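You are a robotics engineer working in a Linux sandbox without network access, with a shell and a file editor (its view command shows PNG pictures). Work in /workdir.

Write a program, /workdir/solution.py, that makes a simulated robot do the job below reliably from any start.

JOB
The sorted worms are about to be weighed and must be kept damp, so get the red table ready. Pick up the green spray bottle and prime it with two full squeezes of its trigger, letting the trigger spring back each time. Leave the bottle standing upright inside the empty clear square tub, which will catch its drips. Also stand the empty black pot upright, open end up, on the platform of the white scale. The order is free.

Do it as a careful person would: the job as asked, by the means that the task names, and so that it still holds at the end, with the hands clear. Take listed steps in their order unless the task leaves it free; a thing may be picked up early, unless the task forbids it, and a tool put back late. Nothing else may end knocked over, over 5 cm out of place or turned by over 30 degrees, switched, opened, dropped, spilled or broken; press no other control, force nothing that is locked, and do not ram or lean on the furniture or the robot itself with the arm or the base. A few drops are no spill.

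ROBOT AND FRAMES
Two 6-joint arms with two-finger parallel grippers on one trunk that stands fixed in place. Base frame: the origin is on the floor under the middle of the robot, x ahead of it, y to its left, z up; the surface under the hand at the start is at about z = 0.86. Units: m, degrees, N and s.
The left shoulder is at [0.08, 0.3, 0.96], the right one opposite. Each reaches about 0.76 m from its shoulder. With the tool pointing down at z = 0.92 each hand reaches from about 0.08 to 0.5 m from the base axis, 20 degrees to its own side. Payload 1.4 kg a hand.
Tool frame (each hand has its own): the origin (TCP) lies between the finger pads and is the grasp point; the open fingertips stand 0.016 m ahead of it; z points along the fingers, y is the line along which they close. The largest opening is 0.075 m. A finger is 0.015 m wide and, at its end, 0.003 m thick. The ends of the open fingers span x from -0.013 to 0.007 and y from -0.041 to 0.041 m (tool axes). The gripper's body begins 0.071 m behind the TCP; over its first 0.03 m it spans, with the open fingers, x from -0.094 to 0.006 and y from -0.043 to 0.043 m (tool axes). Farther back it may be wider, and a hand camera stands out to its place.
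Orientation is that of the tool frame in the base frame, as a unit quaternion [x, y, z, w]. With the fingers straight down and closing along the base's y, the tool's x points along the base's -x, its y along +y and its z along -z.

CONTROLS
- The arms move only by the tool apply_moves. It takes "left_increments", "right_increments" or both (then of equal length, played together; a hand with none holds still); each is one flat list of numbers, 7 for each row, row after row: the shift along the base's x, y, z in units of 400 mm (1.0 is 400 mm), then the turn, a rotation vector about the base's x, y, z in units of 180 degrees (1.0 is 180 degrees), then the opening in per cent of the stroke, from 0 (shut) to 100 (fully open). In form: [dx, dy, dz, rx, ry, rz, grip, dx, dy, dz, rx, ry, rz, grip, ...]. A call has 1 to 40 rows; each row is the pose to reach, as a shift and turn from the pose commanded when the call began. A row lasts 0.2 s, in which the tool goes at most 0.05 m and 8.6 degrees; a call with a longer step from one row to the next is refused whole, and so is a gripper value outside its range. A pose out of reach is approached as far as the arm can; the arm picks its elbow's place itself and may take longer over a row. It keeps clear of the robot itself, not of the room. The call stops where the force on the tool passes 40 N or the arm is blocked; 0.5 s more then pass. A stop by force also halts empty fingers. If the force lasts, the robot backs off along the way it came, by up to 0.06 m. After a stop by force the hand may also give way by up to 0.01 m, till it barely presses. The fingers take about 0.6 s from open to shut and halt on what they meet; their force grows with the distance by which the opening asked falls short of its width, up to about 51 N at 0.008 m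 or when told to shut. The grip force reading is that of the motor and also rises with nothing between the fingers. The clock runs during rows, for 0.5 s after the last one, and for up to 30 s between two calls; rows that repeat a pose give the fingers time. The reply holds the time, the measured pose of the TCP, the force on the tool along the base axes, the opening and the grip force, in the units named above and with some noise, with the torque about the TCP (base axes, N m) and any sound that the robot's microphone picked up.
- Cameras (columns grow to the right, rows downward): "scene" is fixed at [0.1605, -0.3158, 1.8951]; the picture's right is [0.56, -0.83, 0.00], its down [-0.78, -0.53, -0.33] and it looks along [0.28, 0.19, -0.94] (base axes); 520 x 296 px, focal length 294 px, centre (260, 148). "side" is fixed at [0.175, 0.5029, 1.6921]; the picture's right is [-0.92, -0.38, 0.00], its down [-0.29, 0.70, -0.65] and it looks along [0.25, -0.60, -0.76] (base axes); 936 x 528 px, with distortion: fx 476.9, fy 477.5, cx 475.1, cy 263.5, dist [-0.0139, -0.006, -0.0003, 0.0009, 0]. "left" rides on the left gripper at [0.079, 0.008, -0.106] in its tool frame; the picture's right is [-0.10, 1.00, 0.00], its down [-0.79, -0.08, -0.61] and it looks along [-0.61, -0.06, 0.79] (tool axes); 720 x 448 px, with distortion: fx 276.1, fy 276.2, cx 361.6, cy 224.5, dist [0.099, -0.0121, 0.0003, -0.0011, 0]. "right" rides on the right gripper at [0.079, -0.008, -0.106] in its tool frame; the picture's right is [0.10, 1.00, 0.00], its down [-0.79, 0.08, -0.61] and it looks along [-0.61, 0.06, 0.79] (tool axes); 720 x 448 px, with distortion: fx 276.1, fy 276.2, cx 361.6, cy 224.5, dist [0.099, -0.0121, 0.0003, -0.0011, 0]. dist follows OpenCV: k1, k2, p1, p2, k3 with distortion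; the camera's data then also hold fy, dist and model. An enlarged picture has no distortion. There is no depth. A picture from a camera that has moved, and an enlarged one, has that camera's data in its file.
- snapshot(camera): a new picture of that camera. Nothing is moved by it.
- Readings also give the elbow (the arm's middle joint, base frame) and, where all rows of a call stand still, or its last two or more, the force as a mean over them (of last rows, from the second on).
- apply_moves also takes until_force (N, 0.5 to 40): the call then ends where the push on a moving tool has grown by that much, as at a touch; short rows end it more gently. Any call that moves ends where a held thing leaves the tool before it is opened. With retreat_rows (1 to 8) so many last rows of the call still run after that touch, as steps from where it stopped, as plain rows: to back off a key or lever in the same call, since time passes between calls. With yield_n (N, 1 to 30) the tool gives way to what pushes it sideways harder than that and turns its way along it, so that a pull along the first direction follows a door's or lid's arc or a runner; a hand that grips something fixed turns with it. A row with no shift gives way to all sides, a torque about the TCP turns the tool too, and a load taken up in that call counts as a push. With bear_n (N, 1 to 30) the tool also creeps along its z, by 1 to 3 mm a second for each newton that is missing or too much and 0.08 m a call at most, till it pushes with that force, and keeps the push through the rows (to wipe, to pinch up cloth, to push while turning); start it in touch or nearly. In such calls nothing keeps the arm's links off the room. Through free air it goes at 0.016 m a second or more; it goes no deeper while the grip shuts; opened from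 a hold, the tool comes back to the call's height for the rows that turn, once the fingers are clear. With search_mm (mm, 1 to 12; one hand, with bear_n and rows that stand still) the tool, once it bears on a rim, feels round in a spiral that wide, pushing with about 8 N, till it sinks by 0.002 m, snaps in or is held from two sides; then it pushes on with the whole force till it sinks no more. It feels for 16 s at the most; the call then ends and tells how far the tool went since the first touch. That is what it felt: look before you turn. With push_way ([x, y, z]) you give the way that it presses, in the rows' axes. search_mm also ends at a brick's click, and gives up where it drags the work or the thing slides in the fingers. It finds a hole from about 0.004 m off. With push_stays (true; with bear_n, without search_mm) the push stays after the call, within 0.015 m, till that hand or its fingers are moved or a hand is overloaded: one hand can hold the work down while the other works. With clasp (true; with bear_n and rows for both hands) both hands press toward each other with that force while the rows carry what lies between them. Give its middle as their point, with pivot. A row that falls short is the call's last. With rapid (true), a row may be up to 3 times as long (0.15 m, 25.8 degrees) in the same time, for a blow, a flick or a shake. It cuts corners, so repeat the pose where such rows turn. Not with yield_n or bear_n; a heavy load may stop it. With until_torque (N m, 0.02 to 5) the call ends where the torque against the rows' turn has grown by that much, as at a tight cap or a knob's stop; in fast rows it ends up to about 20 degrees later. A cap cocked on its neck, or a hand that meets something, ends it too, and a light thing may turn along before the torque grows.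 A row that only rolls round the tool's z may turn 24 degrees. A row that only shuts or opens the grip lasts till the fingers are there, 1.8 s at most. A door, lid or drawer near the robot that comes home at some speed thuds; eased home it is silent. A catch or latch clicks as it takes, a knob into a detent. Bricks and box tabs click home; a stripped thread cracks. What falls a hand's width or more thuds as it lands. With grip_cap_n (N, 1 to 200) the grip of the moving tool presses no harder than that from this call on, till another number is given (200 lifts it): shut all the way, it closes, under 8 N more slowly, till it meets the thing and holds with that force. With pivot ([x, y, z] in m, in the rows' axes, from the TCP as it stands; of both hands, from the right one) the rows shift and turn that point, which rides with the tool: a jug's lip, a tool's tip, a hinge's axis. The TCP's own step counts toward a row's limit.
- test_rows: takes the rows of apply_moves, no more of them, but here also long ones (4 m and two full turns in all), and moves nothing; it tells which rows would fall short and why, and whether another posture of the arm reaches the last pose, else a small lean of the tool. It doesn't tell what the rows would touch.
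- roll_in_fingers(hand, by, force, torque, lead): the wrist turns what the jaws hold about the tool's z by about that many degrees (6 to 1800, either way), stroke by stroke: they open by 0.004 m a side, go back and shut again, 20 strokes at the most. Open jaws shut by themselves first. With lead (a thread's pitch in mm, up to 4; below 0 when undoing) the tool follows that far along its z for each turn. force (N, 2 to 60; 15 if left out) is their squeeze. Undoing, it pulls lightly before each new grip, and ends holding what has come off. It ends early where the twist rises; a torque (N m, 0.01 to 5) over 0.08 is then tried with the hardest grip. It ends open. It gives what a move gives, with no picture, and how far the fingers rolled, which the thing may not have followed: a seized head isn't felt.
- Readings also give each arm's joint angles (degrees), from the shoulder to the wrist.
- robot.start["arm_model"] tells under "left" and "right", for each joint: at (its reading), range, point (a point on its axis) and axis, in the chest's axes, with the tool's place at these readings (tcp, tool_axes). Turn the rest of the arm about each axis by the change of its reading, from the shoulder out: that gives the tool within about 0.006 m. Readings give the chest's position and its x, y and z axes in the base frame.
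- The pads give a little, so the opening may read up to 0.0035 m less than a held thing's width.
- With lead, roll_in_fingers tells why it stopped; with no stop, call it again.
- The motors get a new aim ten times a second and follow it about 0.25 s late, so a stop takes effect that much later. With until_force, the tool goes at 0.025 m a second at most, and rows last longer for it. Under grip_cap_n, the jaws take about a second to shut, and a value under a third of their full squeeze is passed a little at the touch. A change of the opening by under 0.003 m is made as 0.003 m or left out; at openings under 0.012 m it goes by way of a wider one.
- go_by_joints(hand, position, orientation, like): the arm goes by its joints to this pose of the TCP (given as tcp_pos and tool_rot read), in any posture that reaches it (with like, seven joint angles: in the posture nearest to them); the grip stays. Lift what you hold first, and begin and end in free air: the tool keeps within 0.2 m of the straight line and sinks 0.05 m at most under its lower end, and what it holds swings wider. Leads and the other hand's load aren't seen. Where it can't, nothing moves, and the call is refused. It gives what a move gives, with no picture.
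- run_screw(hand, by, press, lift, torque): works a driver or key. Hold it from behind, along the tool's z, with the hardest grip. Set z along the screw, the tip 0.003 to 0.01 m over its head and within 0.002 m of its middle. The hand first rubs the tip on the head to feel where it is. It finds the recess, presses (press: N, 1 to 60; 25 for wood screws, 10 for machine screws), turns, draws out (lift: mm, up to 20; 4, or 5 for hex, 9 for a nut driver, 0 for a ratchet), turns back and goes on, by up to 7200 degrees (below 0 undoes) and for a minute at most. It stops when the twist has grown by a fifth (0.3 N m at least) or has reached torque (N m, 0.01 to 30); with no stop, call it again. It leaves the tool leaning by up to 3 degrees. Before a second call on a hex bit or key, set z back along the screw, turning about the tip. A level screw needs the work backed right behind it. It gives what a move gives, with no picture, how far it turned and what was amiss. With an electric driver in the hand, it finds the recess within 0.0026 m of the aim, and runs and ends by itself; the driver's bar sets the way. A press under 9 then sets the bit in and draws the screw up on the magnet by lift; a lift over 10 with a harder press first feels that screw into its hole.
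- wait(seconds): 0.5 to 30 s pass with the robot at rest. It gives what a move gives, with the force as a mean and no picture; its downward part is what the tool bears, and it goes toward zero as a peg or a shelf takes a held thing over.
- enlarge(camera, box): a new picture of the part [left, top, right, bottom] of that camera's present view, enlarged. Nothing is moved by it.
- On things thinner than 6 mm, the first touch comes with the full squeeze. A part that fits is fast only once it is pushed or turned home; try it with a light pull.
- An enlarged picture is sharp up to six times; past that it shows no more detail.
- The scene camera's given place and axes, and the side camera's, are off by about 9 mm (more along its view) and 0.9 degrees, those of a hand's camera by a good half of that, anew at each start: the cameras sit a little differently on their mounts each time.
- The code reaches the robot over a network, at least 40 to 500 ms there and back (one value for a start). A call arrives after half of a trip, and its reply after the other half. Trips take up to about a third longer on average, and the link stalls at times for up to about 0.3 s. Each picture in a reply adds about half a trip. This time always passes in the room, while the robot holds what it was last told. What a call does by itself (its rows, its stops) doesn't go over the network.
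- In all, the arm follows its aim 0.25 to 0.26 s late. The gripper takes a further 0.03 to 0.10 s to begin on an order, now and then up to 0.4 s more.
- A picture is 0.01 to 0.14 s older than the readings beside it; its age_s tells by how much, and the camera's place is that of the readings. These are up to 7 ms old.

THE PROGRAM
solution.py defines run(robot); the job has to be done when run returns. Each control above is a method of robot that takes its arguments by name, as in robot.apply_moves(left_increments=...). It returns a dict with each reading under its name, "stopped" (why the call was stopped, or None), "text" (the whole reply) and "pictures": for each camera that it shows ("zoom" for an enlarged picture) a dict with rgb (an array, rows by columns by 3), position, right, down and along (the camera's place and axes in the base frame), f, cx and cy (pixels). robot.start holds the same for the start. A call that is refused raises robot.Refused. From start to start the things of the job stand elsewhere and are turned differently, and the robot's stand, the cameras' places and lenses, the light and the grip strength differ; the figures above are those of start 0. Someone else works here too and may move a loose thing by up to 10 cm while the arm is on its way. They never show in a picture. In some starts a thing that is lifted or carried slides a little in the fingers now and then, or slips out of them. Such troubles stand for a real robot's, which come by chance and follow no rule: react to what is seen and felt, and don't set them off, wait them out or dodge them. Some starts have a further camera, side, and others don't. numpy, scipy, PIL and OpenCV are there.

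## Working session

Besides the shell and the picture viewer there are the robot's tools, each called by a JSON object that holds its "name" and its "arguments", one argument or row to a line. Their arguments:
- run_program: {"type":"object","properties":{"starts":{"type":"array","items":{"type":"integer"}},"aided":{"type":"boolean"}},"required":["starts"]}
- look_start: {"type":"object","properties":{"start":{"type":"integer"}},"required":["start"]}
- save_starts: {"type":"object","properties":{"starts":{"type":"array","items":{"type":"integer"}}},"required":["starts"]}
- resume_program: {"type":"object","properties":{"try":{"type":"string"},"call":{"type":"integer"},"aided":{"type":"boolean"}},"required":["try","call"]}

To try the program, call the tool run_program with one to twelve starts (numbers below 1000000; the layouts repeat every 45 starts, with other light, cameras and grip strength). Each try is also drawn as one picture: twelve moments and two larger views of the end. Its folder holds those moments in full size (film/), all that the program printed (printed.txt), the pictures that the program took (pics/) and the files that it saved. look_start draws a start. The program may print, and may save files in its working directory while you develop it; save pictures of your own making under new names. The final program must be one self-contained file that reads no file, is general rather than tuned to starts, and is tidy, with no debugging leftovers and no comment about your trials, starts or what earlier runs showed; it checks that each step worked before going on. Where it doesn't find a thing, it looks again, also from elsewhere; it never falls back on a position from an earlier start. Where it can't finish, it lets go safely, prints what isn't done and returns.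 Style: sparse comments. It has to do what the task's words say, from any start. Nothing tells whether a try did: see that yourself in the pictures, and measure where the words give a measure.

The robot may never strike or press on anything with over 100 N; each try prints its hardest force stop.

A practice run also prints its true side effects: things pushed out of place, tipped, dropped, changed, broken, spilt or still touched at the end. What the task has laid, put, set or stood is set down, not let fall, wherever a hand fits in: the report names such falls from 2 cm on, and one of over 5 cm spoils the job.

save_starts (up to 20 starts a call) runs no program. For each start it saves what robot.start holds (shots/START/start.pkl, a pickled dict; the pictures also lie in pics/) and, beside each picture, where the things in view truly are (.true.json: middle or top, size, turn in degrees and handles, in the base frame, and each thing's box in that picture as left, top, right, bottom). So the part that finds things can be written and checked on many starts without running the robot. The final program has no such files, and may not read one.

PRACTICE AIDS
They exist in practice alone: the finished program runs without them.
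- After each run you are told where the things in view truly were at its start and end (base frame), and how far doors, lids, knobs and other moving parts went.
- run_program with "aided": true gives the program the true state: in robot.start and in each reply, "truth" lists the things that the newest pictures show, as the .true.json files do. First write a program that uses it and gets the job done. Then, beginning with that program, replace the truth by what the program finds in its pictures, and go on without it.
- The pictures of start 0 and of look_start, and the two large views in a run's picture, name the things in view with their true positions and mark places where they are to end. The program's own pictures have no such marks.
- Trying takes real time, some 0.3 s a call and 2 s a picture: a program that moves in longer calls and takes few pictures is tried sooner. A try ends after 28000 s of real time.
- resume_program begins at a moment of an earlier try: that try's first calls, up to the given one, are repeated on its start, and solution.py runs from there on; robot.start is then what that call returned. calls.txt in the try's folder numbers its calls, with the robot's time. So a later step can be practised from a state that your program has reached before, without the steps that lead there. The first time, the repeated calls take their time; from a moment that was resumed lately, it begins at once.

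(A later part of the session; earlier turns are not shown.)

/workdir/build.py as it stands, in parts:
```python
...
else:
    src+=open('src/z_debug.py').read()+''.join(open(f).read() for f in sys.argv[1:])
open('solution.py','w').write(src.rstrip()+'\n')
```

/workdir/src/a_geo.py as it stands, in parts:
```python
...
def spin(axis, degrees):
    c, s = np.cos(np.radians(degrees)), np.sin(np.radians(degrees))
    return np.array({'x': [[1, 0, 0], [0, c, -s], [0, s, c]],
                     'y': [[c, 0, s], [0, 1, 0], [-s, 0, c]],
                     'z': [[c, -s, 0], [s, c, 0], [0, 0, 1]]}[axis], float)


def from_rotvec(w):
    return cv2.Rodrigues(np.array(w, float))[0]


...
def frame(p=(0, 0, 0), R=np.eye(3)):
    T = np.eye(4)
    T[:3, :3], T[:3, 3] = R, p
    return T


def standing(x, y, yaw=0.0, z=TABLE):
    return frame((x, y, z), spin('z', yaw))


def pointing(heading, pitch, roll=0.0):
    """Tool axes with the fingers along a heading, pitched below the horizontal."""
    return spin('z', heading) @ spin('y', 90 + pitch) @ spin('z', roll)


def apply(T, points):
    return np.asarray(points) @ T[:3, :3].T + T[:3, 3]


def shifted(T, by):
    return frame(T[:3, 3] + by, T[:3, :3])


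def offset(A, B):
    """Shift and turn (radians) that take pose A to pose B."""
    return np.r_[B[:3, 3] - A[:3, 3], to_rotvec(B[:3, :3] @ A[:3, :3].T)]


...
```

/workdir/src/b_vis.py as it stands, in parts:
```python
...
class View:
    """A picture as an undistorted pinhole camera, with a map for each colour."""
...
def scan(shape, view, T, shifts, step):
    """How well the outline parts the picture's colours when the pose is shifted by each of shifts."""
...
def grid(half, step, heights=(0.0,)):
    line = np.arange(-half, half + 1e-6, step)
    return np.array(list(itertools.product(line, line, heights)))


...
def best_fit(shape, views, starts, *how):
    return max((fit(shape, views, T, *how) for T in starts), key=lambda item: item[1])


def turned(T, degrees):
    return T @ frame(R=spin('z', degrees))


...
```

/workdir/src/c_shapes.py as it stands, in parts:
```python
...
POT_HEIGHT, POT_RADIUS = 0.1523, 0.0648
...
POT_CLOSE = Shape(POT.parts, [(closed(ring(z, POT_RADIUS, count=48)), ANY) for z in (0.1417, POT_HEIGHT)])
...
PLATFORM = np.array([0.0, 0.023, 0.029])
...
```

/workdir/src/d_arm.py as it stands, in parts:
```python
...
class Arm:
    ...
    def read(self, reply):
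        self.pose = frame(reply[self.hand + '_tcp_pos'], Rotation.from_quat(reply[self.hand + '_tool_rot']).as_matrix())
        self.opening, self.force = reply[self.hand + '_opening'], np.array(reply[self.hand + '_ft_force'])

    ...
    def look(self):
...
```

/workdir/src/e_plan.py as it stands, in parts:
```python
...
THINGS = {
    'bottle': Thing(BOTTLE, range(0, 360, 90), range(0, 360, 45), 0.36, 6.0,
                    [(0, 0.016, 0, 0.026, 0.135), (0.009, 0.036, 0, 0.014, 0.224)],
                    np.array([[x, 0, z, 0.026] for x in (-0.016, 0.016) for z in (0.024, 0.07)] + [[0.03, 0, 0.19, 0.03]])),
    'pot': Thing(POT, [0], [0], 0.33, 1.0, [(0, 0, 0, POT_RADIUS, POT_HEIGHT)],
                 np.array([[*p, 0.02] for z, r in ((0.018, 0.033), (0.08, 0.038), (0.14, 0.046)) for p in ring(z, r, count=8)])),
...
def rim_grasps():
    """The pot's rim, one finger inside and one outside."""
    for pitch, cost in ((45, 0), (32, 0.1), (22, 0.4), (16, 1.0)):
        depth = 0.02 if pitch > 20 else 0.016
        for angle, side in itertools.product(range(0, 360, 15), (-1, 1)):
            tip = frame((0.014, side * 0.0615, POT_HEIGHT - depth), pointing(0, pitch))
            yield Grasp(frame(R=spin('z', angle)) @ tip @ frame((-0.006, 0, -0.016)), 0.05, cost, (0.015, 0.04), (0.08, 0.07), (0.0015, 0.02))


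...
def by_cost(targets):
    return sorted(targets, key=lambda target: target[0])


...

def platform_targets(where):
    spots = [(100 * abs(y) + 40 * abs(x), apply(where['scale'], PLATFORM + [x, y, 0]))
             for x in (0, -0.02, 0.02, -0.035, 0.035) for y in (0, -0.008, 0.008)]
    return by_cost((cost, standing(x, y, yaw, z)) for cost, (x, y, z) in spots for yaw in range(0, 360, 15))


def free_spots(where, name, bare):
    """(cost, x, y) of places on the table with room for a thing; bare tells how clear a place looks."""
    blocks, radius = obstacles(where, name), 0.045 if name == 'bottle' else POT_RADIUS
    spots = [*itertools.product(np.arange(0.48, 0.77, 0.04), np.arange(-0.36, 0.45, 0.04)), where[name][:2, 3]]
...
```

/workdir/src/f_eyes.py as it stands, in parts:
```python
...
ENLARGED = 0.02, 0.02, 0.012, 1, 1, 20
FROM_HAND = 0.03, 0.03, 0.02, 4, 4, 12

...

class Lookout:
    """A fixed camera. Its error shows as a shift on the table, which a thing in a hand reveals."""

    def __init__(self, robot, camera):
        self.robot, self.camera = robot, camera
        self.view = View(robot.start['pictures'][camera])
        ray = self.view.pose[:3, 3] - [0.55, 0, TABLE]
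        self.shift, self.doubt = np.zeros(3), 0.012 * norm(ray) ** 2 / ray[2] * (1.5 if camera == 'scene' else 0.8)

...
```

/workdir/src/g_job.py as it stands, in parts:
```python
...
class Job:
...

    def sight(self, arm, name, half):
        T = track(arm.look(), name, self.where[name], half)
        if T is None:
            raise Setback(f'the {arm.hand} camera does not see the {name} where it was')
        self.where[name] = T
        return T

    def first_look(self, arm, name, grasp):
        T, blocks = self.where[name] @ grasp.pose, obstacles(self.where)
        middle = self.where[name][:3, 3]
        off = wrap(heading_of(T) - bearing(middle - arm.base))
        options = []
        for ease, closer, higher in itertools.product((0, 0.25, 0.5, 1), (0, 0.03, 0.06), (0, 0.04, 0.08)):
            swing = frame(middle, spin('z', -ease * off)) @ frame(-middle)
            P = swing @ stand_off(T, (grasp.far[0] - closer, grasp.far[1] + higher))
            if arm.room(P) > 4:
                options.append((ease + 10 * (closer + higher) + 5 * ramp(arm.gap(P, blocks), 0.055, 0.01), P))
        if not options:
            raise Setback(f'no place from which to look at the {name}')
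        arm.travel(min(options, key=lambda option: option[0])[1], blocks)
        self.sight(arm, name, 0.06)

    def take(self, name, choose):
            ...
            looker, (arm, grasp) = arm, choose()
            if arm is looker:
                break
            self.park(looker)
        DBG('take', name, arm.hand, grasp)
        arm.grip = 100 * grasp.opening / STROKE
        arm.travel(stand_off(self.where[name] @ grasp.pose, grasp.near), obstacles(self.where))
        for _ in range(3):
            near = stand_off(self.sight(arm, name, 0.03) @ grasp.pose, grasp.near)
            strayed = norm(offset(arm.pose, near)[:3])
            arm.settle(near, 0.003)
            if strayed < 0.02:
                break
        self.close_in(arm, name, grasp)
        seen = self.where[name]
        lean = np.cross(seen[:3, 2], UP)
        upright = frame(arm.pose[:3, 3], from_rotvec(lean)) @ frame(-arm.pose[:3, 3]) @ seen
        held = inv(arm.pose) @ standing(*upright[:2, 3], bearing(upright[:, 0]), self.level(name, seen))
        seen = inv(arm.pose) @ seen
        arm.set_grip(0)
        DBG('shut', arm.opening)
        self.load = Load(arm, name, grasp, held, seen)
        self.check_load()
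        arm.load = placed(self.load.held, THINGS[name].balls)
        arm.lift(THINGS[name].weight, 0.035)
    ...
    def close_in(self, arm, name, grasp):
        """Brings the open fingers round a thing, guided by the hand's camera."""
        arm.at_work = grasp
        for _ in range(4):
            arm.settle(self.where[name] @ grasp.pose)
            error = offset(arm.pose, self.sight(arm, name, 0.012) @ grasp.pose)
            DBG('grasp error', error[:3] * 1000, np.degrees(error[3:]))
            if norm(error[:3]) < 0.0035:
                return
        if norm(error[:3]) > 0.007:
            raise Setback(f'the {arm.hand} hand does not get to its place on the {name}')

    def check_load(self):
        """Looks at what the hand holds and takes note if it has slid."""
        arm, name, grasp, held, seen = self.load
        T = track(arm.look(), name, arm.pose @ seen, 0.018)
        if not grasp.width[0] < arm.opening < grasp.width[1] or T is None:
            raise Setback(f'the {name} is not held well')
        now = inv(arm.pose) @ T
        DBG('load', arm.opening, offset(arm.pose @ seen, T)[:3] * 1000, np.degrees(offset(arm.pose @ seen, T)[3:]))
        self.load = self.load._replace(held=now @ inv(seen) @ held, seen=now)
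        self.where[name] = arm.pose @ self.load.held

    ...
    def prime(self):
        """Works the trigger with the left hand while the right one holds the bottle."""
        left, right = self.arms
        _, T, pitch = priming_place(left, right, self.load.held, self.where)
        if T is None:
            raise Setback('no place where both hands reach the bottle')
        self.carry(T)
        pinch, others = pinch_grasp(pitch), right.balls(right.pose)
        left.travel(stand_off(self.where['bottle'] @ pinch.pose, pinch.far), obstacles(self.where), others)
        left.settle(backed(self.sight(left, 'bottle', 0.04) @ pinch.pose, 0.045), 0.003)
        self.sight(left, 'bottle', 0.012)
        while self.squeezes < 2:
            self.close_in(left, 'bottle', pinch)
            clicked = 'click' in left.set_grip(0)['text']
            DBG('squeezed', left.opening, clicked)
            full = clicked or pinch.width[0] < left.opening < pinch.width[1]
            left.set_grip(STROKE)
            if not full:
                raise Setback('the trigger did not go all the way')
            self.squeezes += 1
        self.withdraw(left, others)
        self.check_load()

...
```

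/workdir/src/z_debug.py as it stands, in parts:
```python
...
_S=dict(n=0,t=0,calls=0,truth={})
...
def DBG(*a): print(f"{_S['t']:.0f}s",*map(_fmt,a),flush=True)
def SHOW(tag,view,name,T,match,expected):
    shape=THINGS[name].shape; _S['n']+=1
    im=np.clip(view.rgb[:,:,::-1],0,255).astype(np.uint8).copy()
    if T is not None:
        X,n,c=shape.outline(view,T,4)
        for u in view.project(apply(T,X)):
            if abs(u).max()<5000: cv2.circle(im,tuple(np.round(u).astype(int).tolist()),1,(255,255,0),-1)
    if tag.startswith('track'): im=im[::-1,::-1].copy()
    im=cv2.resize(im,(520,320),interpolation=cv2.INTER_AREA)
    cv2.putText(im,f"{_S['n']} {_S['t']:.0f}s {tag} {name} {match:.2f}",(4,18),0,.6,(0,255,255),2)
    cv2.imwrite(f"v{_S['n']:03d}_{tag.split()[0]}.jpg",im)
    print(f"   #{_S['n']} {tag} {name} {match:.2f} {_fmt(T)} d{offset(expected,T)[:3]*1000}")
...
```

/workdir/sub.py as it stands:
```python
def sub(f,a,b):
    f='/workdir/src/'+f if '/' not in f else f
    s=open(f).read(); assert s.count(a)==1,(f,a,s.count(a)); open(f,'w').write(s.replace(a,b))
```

View /workdir/view/m.jpg

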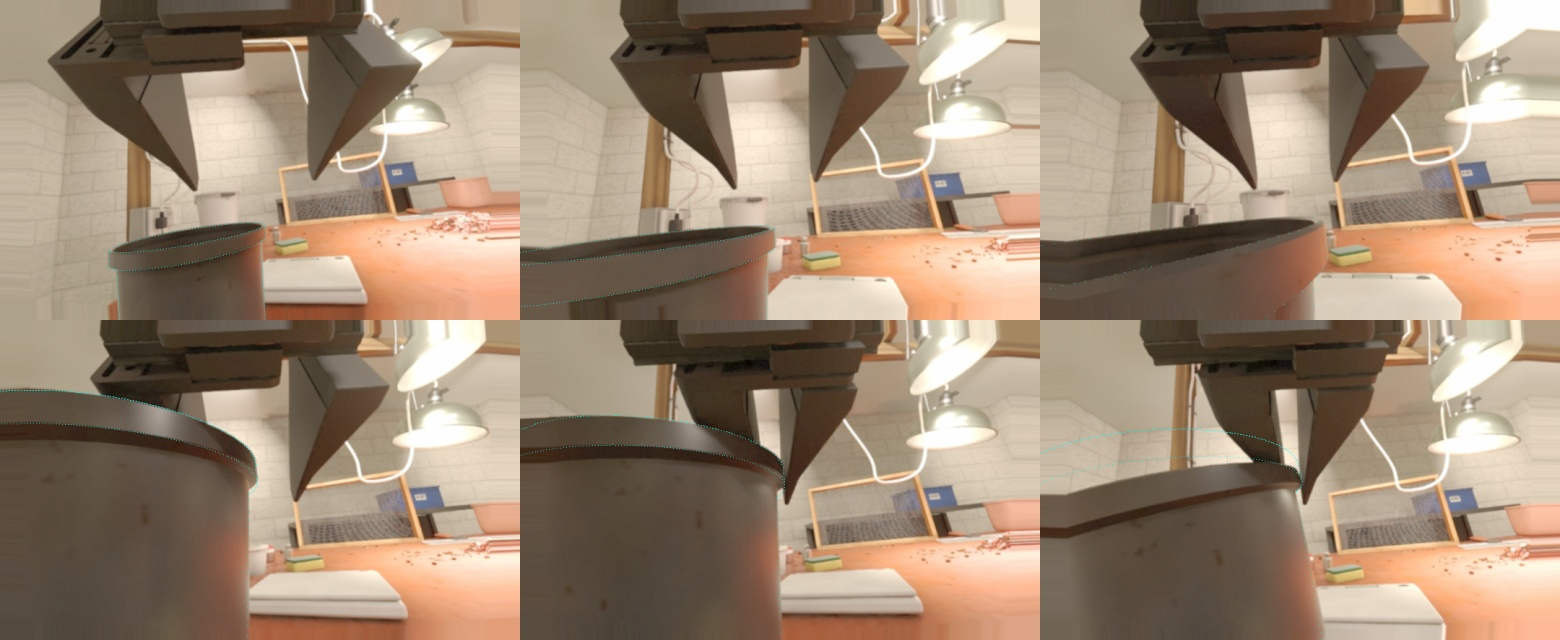

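```bash
cd /workdir && cat p1.py && python3 - <<'EOF'
from sub import sub
s=open('src/f_eyes.py').read()
a=s.index('FROM_HAND = '); b=s.index('class Lookout')
s=s[:a]+'''FAR = 0.03, 0.03, 0.02, 4, 4, 12
NEAR = 0.01, 0.01, 0.008, 2, 2, 6
CLOSE = 0.004, 0.004, 0.004, 1.5, 1.5, 4
HELD = 0.004, 0.004, 0.007, 7, 7, 7


def track(view, name, expected, spread, pivot):
    """A thing's pose in a hand camera's picture, or None if it is not about where it is expected."""
    shape, centre = POT_CLOSE if name == 'pot' else THINGS[name].shape, apply(expected, pivot)
    shifts = grid(0.006 * round(spread[0] / 0.003), 0.006, 0.006 * np.arange(-4, 5)[abs(np.arange(-4, 5)) <= spread[2] / 0.003])
    guesses = []
    for lean in grid(14 * (spread is HELD), 7):
        T = about(centre, from_rotvec(np.radians(lean))) @ expected
        scores = scan(shape, view, T, shifts, 0.008)
        guesses += [(scores[index], shifted(T, shifts[index])) for index in np.argsort(-scores)[:300]]
    starts = [expected]
    for _, T in sorted(guesses, key=lambda guess: -guess[0])[:300]:
        if len(starts) < 5 and all(norm(offset(T, other)[:3]) > 0.012 for other in starts):
            starts.append(T)
    T, match = best_fit(shape, [view], starts, spread, 0.008, expected, pivot)
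    if name == 'bottle':
        T, match = best_fit(shape, [view], [turned(T, a) for a in (0, -15, 15)], spread, 0.004, expected, pivot)
    SHOW('track', view, name, T, match, expected, spread, pivot)
    return T if match > 0.8 * THINGS[name].match else None


'''+s[b:]
open('src/f_eyes.py','w').write(s)
sub('a_geo.py','''def offset(A, B):''','''def about(point, R):
    return frame(point - R @ point, R)


def offset(A, B):''')
s=open('src/g_job.py').read()
s=s.replace('''    def sight(self, arm, name, half):
        T = track(arm.look(), name, self.where[name], half)''','''    def sight(self, arm, name, grasp, spread):
        T = track(arm.look(), name, self.where[name], spread, grasp.pose[:3, 3])''')
s=s.replace("self.sight(arm, name, 0.06)","self.sight(arm, name, grasp, FAR)").replace("self.sight(arm, name, 0.03)","self.sight(arm, name, grasp, NEAR)").replace("self.sight(arm, name, 0.012)","self.sight(arm, name, grasp, CLOSE)")
s=s.replace("self.sight(left, 'bottle', 0.04)","self.sight(left, 'bottle', pinch, FAR)").replace("self.sight(left, 'bottle', 0.012)","self.sight(left, 'bottle', pinch, NEAR)")
s=s.replace("track(arm.look(), name, arm.pose @ seen, 0.018)","track(arm.look(), name, arm.pose @ seen, HELD, inv(seen)[:3, 3])")
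s=s.replace("swing = frame(middle, spin('z', -ease * off)) @ frame(-middle)\n            P = swing @","P = about(middle, spin('z', -ease * off)) @")
s=s.replace("frame(arm.pose[:3, 3], from_rotvec(lean)) @ frame(-arm.pose[:3, 3]) @ seen","about(arm.pose[:3, 3], from_rotvec(lean)) @ seen")
s=s.replace("DBG('load', arm.opening, offset(arm.pose @ seen, T)[:3] * 1000,","DBG('load', arm.opening, (inv(seen)[:3, 3] - inv(now)[:3, 3]) * 1000,")
open('src/g_job.py','w').write(s)
sub('e_plan.py','''            tip = frame((0.014, side * 0.0615, POT_HEIGHT - depth), pointing(0, pitch))
''','''            tip = frame((0.012, side * 0.06, POT_HEIGHT - depth), spin('x', -6 * side) @ pointing(0, pitch))
''')
sub('e_plan.py','''def platform_targets(where):
    spots = [(100 * abs(y) + 40 * abs(x), apply(where['scale'], PLATFORM + [x, y, 0]))
             for x in (0, -0.02, 0.02, -0.035, 0.035) for y in (0, -0.008, 0.008)]
    return by_cost((cost, standing(x, y, yaw, z)) for cost, (x, y, z) in spots for yaw in range(0, 360, 15))
''','''def platform_targets(where):
    """Poses for the pot; for a far scale it may be set on its near edge, leaning a little toward the robot."""
    targets = []
    for x, y, lean in itertools.product((0, -0.02, 0.02, -0.035, 0.035), (0, -0.008, 0.008), (0, 5, 10)):
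        spot = apply(where['scale'], PLATFORM + [x, y, 0])
        leaning = about(spot - [0.049, 0, 0], spin('y', -lean))
        targets += [(100 * abs(y) + 40 * abs(x) + 0.2 * lean, leaning @ standing(*spot[:2], yaw, spot[2])) for yaw in range(0, 360, 15)]
    return by_cost(targets)
''')
sub('z_debug.py',"def SHOW(tag,view,name,T,match,expected):\n    shape=THINGS[name].shape; _S['n']+=1\n","""_init=View.__init__
def _keep(self,picture,pose=None): _init(self,picture,pose); self.picture=picture
View.__init__=_keep
def SHOW(tag,view,name,T,match,expected,spread=None,pivot=None):
    shape=POT_CLOSE if name=='pot' and spread else THINGS[name].shape; _S['n']+=1
    import pickle
    pickle.dump(dict(tag=tag,picture={**view.picture,'rgb':cv2.imencode('.jpg',view.picture['rgb'],[1,97])[1]},pose=view.pose,name=name,T=T,match=match,expected=expected,spread=spread,pivot=pivot),open(f"v{_S['n']:03d}.pkl",'wb'))
""")
sub('z_debug.py',"    im=np.clip(view.rgb[:,:,::-1],0,255).astype(np.uint8).copy()","    im=(255*np.clip(view.rgb[:,:,::-1]/255,0,1)**.7).astype(np.uint8).copy()")
EOF
(OMP_NUM_THREADS=1 OPENBLAS_NUM_THREADS=1 python3 p1.py 0 > /tmp/p0.txt & OMP_NUM_THREADS=1 OPENBLAS_NUM_THREADS=1 python3 p1.py 1 > /tmp/p1.txt; wait); sort -n /tmp/p0.txt /tmp/p1.txt | cut -c1-200
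```

```text
from dev import *
def desc(arm,g,T):
    P=T@g.pose; return f"{arm.hand[0]} z{g.pose[2,3]:.2f} a{wrap(heading_of(g.pose)):.0f} p{-np.degrees(np.arcsin(g.pose[2,2])):.0f} h{wrap(heading_of(P)-bearing(P[:3,3]-arm.base)):.0f}"
bare=lambda x,y:1
for n in [n for n in SHOTS if n<45 or n==50][int(sys.argv[1])::2]:
    t0=time.time(); r=Fake(n); L,R=Arm(r,'left'),Arm(r,'right'); W=layout(n); d=W['bottle'][:3,3]-R.base
    s=f"{n:2} d{norm(d[:2]):.2f} al{wrap(bearing(W['bottle'][:,0])-bearing(d)):4.0f}"
    for k in range(4):
        w=ways_to_take([R],W,'bottle',HOLDS)
        if w and w[0][0]<2.5: break
        tg=turning_targets(R,W,bare); c,arm,g=best_transfer([L,R],W,'bottle',tg)
        if arm is None: s+=' NONE'; break
        s+=f' [{c:.1f} '+desc(arm,g,W['bottle']); W['bottle']=best_place(arm,g,inv(g.pose),tg,obstacles(W,'bottle'))[1]; s+=f" >{W['bottle'][0,3]:.2f},{W['bottle'][1,3]:.2f}]"
    if w:
        g=w[0][2]; R.load=placed(inv(g.pose),THINGS['bottle'].balls); c,T,p=priming_place(L,R,inv(g.pose),W); R.load=NO_BALLS
        s+=f' hold {w[0][0]:.1f} prime {c:.1f} {T[0,3]:.2f},{T[1,3]:.2f},{T[2,3]-TABLE:.2f} y{bearing(T[:,0]):.0f}'
        c,W['bottle']=best_place(R,g,inv(g.pose),tub_targets(W),obstacles(W,'bottle')); s+=f' tub {c:.1f}'
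    for k in range(2):
        tg=platform_targets(W); c,arm,g=best_transfer([L,R],W,'pot',tg)
        if arm: s+=f' | pot {c:.1f} '+desc(arm,g,W['pot']); break
        tg=staging_targets([L,R],W,bare); c,arm,g=best_transfer([L,R],W,'pot',tg); W['pot']=best_place(arm,g,inv(g.pose),tg,obstacles(W,'pot'))[1]; s+=' | STAGE'
    print(s,f'{time.time()-t0:.0f}s',flush=True)
 0 d0.68 al  74 [1.1 r z0.14 a-70 p-0 h4 >0.72,-0.28] hold 0.0 prime 0.8 0.58,-0.24,0.04 y60 tub 0.0 | pot 0.0 l z0.15 a0 p45 h12 1s
 1 d0.77 al  71 [3.0 r z0.14 a-70 p-9 h1 >0.72,-0.20] hold 0.0 prime 0.7 0.66,-0.12,0.04 y40 tub 0.0 | pot 0.4 l z0.14 a0 p22 h3 2s
 2 d0.78 al 103 [15.7 r z0.14 a-100 p-9 h3 >0.76,-0.20] [4.4 r z0.14 a-20 p-0 h40 >0.72,-0.36] hold 0.5 prime 1.1 0.66,-0.12,0.04 y40 tub 0.0 | pot 0.0 l z0.15 a0 p45 h5 1s
 3 d0.72 al 172 [12.0 r z0.14 a-170 p-0 h2 >0.64,-0.16] [2.4 l z0.20 a-180 p5 h-8 >0.52,-0.12] hold 0.0 prime 0.5 0.54,-0.12,0.04 y70 tub 0.0 | pot 0.1 l z0.15 a0 p32 h31 2s
 4 d0.59 al -90 [1.4 r z0.14 a70 p-0 h-20 >0.48,-0.04] hold 0.0 prime 0.5 0.50,-0.04,0.04 y40 tub 0.0 | pot 0.4 l z0.14 a0 p22 h12 1s
 6 d0.64 al 121 [2.9 l z0.20 a-180 p5 h-7 >0.56,-0.08] hold 0.0 prime 0.5 0.58,-0.08,0.04 y70 tub 0.0 | pot 2.0 l z0.15 a0 p16 h25 3s
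 7 d0.55 al -77 [0.1 l z0.20 a0 p15 h-17 >0.56,-0.04] hold 0.0 prime 0.5 0.58,-0.04,0.04 y60 tub 0.0 | pot 0.0 l z0.15 a0 p45 h17 1s
 8 d0.77 al -43 [5.2 r z0.14 a50 p-9 h7 >0.72,-0.16] hold 0.5 prime 0.8 0.62,-0.20,0.04 y50 tub 0.0 | pot 0.1 l z0.15 a0 p32 h9 1s
 9 d0.77 al -25 [0.2 l z0.20 a0 p15 h24 >0.60,0.12] hold 0.0 prime 0.6 0.58,0.08,0.04 y30 tub 0.0 | pot 0.0 l z0.15 a0 p45 h-29 1s
10 d0.63 al  57 hold 0.7 prime 0.6 0.62,-0.08,0.04 y30 tub 0.0 | pot 0.0 l z0.15 a0 p45 h3 0s
11 d0.55 al-117 [0.8 l z0.20 a0 p6 h-56 >0.56,-0.08] hold 0.0 prime 0.5 0.58,-0.08,0.04 y60 tub 0.0 | pot 0.0 l z0.15 a0 p45 h-6 1s
12 d0.67 al -13 hold 0.0 prime 0.7 0.62,-0.20,0.04 y50 tub 0.0 | pot 0.4 l z0.14 a0 p22 h23 1s
13 d0.65 al-177 [12.0 r z0.20 a-180 p15 h3 >0.64,-0.12] [2.4 r z0.14 a100 p-0 h-30 >0.68,-0.32] hold 0.5 prime 0.8 0.62,-0.16,0.04 y60 tub 0.0 | pot 0.0 l z0.15 a0 p45 h4 1s
14 d0.60 al -30 hold 0.0 prime 0.6 0.58,-0.12,0.04 y70 tub 0.0 | pot 0.1 l z0.15 a0 p32 h28 0s
15 d0.65 al 102 [18.6 r z0.14 a-160 p-0 h-58 >0.72,-0.36] [13.5 r z0.20 a-180 p5 h30 >0.72,-0.32] [5.3 r z0.14 a70 p-0 h-60 >0.72,-0.36] hold 0.0 prime 2.0 0.58,-0.20,0.04 y40 tub 0.0 | pot 0.0 l z0.1
16 d0.69 al-102 [3.1 r z0.14 a100 p-0 h-2 >0.68,-0.20] hold 0.0 prime 0.7 0.62,-0.20,0.04 y50 tub 0.0 | pot 0.0 l z0.15 a0 p45 h9 1s
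17 d0.68 al 122 [3.4 r z0.14 a-70 p-0 h52 >0.74,-0.26] hold 0.1 prime 0.9 0.62,-0.16,0.04 y60 tub 0.0 | pot 0.0 l z0.15 a0 p45 h34 1s
18 d0.74 al  80 [1.0 r z0.14 a-70 p-0 h10 >0.68,-0.04] hold 0.0 prime 0.5 0.66,-0.04,0.04 y40 tub 0.0 | pot 0.1 l z0.15 a0 p32 h-10 1s
20 d0.63 al  58 hold 1.1 prime 0.5 0.66,-0.12,0.04 y40 tub 0.0 | pot 0.1 l z0.15 a0 p32 h4 0s
21 d0.64 al -22 hold 0.0 prime 0.7 0.62,-0.20,0.04 y60 tub 0.0 | pot 0.4 r z0.14 a15 p22 h-32 1s
22 d0.67 al -24 hold 0.0 prime 0.9 0.50,0.00,0.04 y80 tub 0.0 | pot 0.0 l z0.15 a0 p45 h26 1s
23 d0.69 al-174 [12.0 r z0.20 a-180 p15 h6 >0.64,-0.12] [1.4 r z0.14 a80 p-0 h-50 >0.72,-0.28] hold 0.0 prime 0.7 0.62,-0.20,0.04 y50 tub 0.0 | pot 0.4 l z0.14 a0 p22 h-3 3s
24 d0.68 al  82 [1.8 r z0.14 a-90 p-0 h-8 >0.64,-0.16] hold 0.0 prime 0.5 0.62,-0.16,0.04 y50 tub 0.0 | pot 0.1 l z0.15 a0 p32 h5 1s
25 d0.63 al   5 hold 0.0 prime 0.9 0.50,-0.04,0.04 y30 tub 0.0 | pot 0.2 l z0.15 a0 p32 h7 1s
26 d0.68 al-126 [3.0 r z0.14 a90 p-0 h-36 >0.68,-0.20] hold 0.0 prime 0.7 0.66,-0.12,0.04 y40 tub 0.0 | pot 0.1 l z0.15 a0 p32 h-0 1s
27 d0.68 al -73 [0.9 r z0.14 a70 p-0 h-3 >0.71,-0.10] hold 0.0 prime 0.7 0.66,-0.12,0.04 y40 tub 0.0 | pot 0.0 l z0.15 a0 p45 h10 1s
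28 d0.69 al  39 hold 1.5 prime 0.7 0.62,-0.20,0.04 y50 tub 0.0 | pot 0.4 l z0.14 a0 p22 h27 1s
29 d0.68 al  87 [3.9 r z0.14 a-30 p-0 h57 >0.72,-0.20] hold 0.0 prime 0.8 0.66,-0.12,0.04 y40 tub 0.0 | pot 0.0 l z0.15 a0 p45 h4 1s
30 d0.67 al 159 [7.8 r z0.14 a-100 p-0 h60 >0.72,-0.28] hold 0.6 prime 0.8 0.62,-0.20,0.04 y50 tub 0.0 | pot 0.0 l z0.15 a0 p45 h17 1s
31 d0.69 al -41 [3.2 l z0.20 a0 p6 h9 >0.48,0.28] hold 0.5 prime 1.4 0.66,-0.08,0.04 y30 tub 0.0 | pot 0.0 l z0.15 a0 p45 h3 2s
32 d0.61 al  -1 hold 0.0 prime 0.6 0.62,-0.20,0.04 y50 tub 0.0 | pot 2.5 l z0.14 a60 p22 h48 2s
33 d0.68 al  76 [1.9 r z0.14 a-90 p-0 h-14 >0.48,-0.08] hold 0.0 prime 0.5 0.50,-0.08,0.04 y10 tub 0.0 | pot 0.4 l z0.14 a0 p22 h-1 1s
34 d0.77 al  13 NONE | pot 1.7 l z0.14 a0 p22 h-4 2s
36 d0.68 al 133 [3.1 r z0.14 a-90 p-0 h44 >0.56,-0.36] hold 0.0 prime 1.3 0.46,0.04,0.04 y80 tub 0.0 | pot 0.1 l z0.15 a0 p32 h19 2s
37 d0.69 al-170 [12.3 r z0.20 a-180 p15 h10 >0.68,-0.32] [1.8 r z0.14 a-80 p-0 h50 >0.56,0.08] hold 0.0 prime 0.5 0.54,0.08,0.04 y70 tub 0.0 | pot 2.0 l z0.15 a0 p16 h6 4s
38 d0.61 al-168 [4.4 r z0.14 a110 p-0 h-58 >0.60,-0.36] hold 0.0 prime 0.9 0.58,-0.16,0.04 y50 tub 0.0 | pot 0.1 l z0.15 a0 p32 h23 2s
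40 d0.77 al-107 [7.3 r z0.14 a100 p-9 h-7 >0.72,-0.36] hold 0.6 prime 1.1 0.66,-0.12,0.04 y40 tub 0.0 | pot 0.1 l z0.15 a0 p32 h1 1s
41 d0.65 al -81 [1.6 r z0.14 a60 p-0 h-21 >0.72,-0.36] hold 0.0 prime 1.1 0.66,-0.12,0.04 y40 tub 0.0 | pot 0.0 l z0.15 a0 p45 h4 1s
42 d0.64 al  96 [1.2 r z0.14 a-90 p-0 h6 >0.67,-0.12] hold 0.0 prime 0.5 0.66,-0.12,0.04 y40 tub 0.0 | pot 1.0 l z0.15 a0 p16 h7 2s
43 d0.67 al  73 [1.5 r z0.14 a-20 p-0 h53 >0.56,0.04] hold 0.0 prime 0.5 0.58,0.04,0.04 y50 tub 0.0 | pot 2.0 l z0.15 a0 p16 h-2 3s
44 d0.65 al -91 [1.2 r z0.14 a70 p-0 h-22 >0.72,-0.20] hold 0.0 prime 0.7 0.66,-0.12,0.04 y40 tub 0.0 | pot 1.8 l z0.15 a0 p16 h-0 3s
50 d0.59 al-122 [1.0 r z0.14 a70 p-0 h-52 >0.64,-0.16] hold 0.0 prime 0.5 0.62,-0.16,0.04 y60 tub 0.0 | pot 0.1 l z0.15 a0 p32 h29 2s
```

```bash
cd /workdir && ls && wc -l src/*.py
```

```text
build.py
data.py
dev.py
e1.py
e2.py
e3.py
e4.py
f1.py
f2.py
f3.py
g1.py
g2.py
g3.py
h1.py
h2.py
h3.py
j1.py
k1.py
kin.py
l.sh
m.py
mont.py
mot.py
mv.py
p1.py
pics
runs
shots
solution.py
src
start0
sub.py
summ.py
t.py
t1.py
t2.py
util.py
v1.py
view
x1.py
   87 src/a_geo.py
  213 src/b_vis.py
   66 src/c_shapes.py
  311 src/d_arm.py
  170 src/e_plan.py
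  108 src/f_eyes.py
  274 src/g_job.py
   49 src/z_debug.py
 1278 total
```

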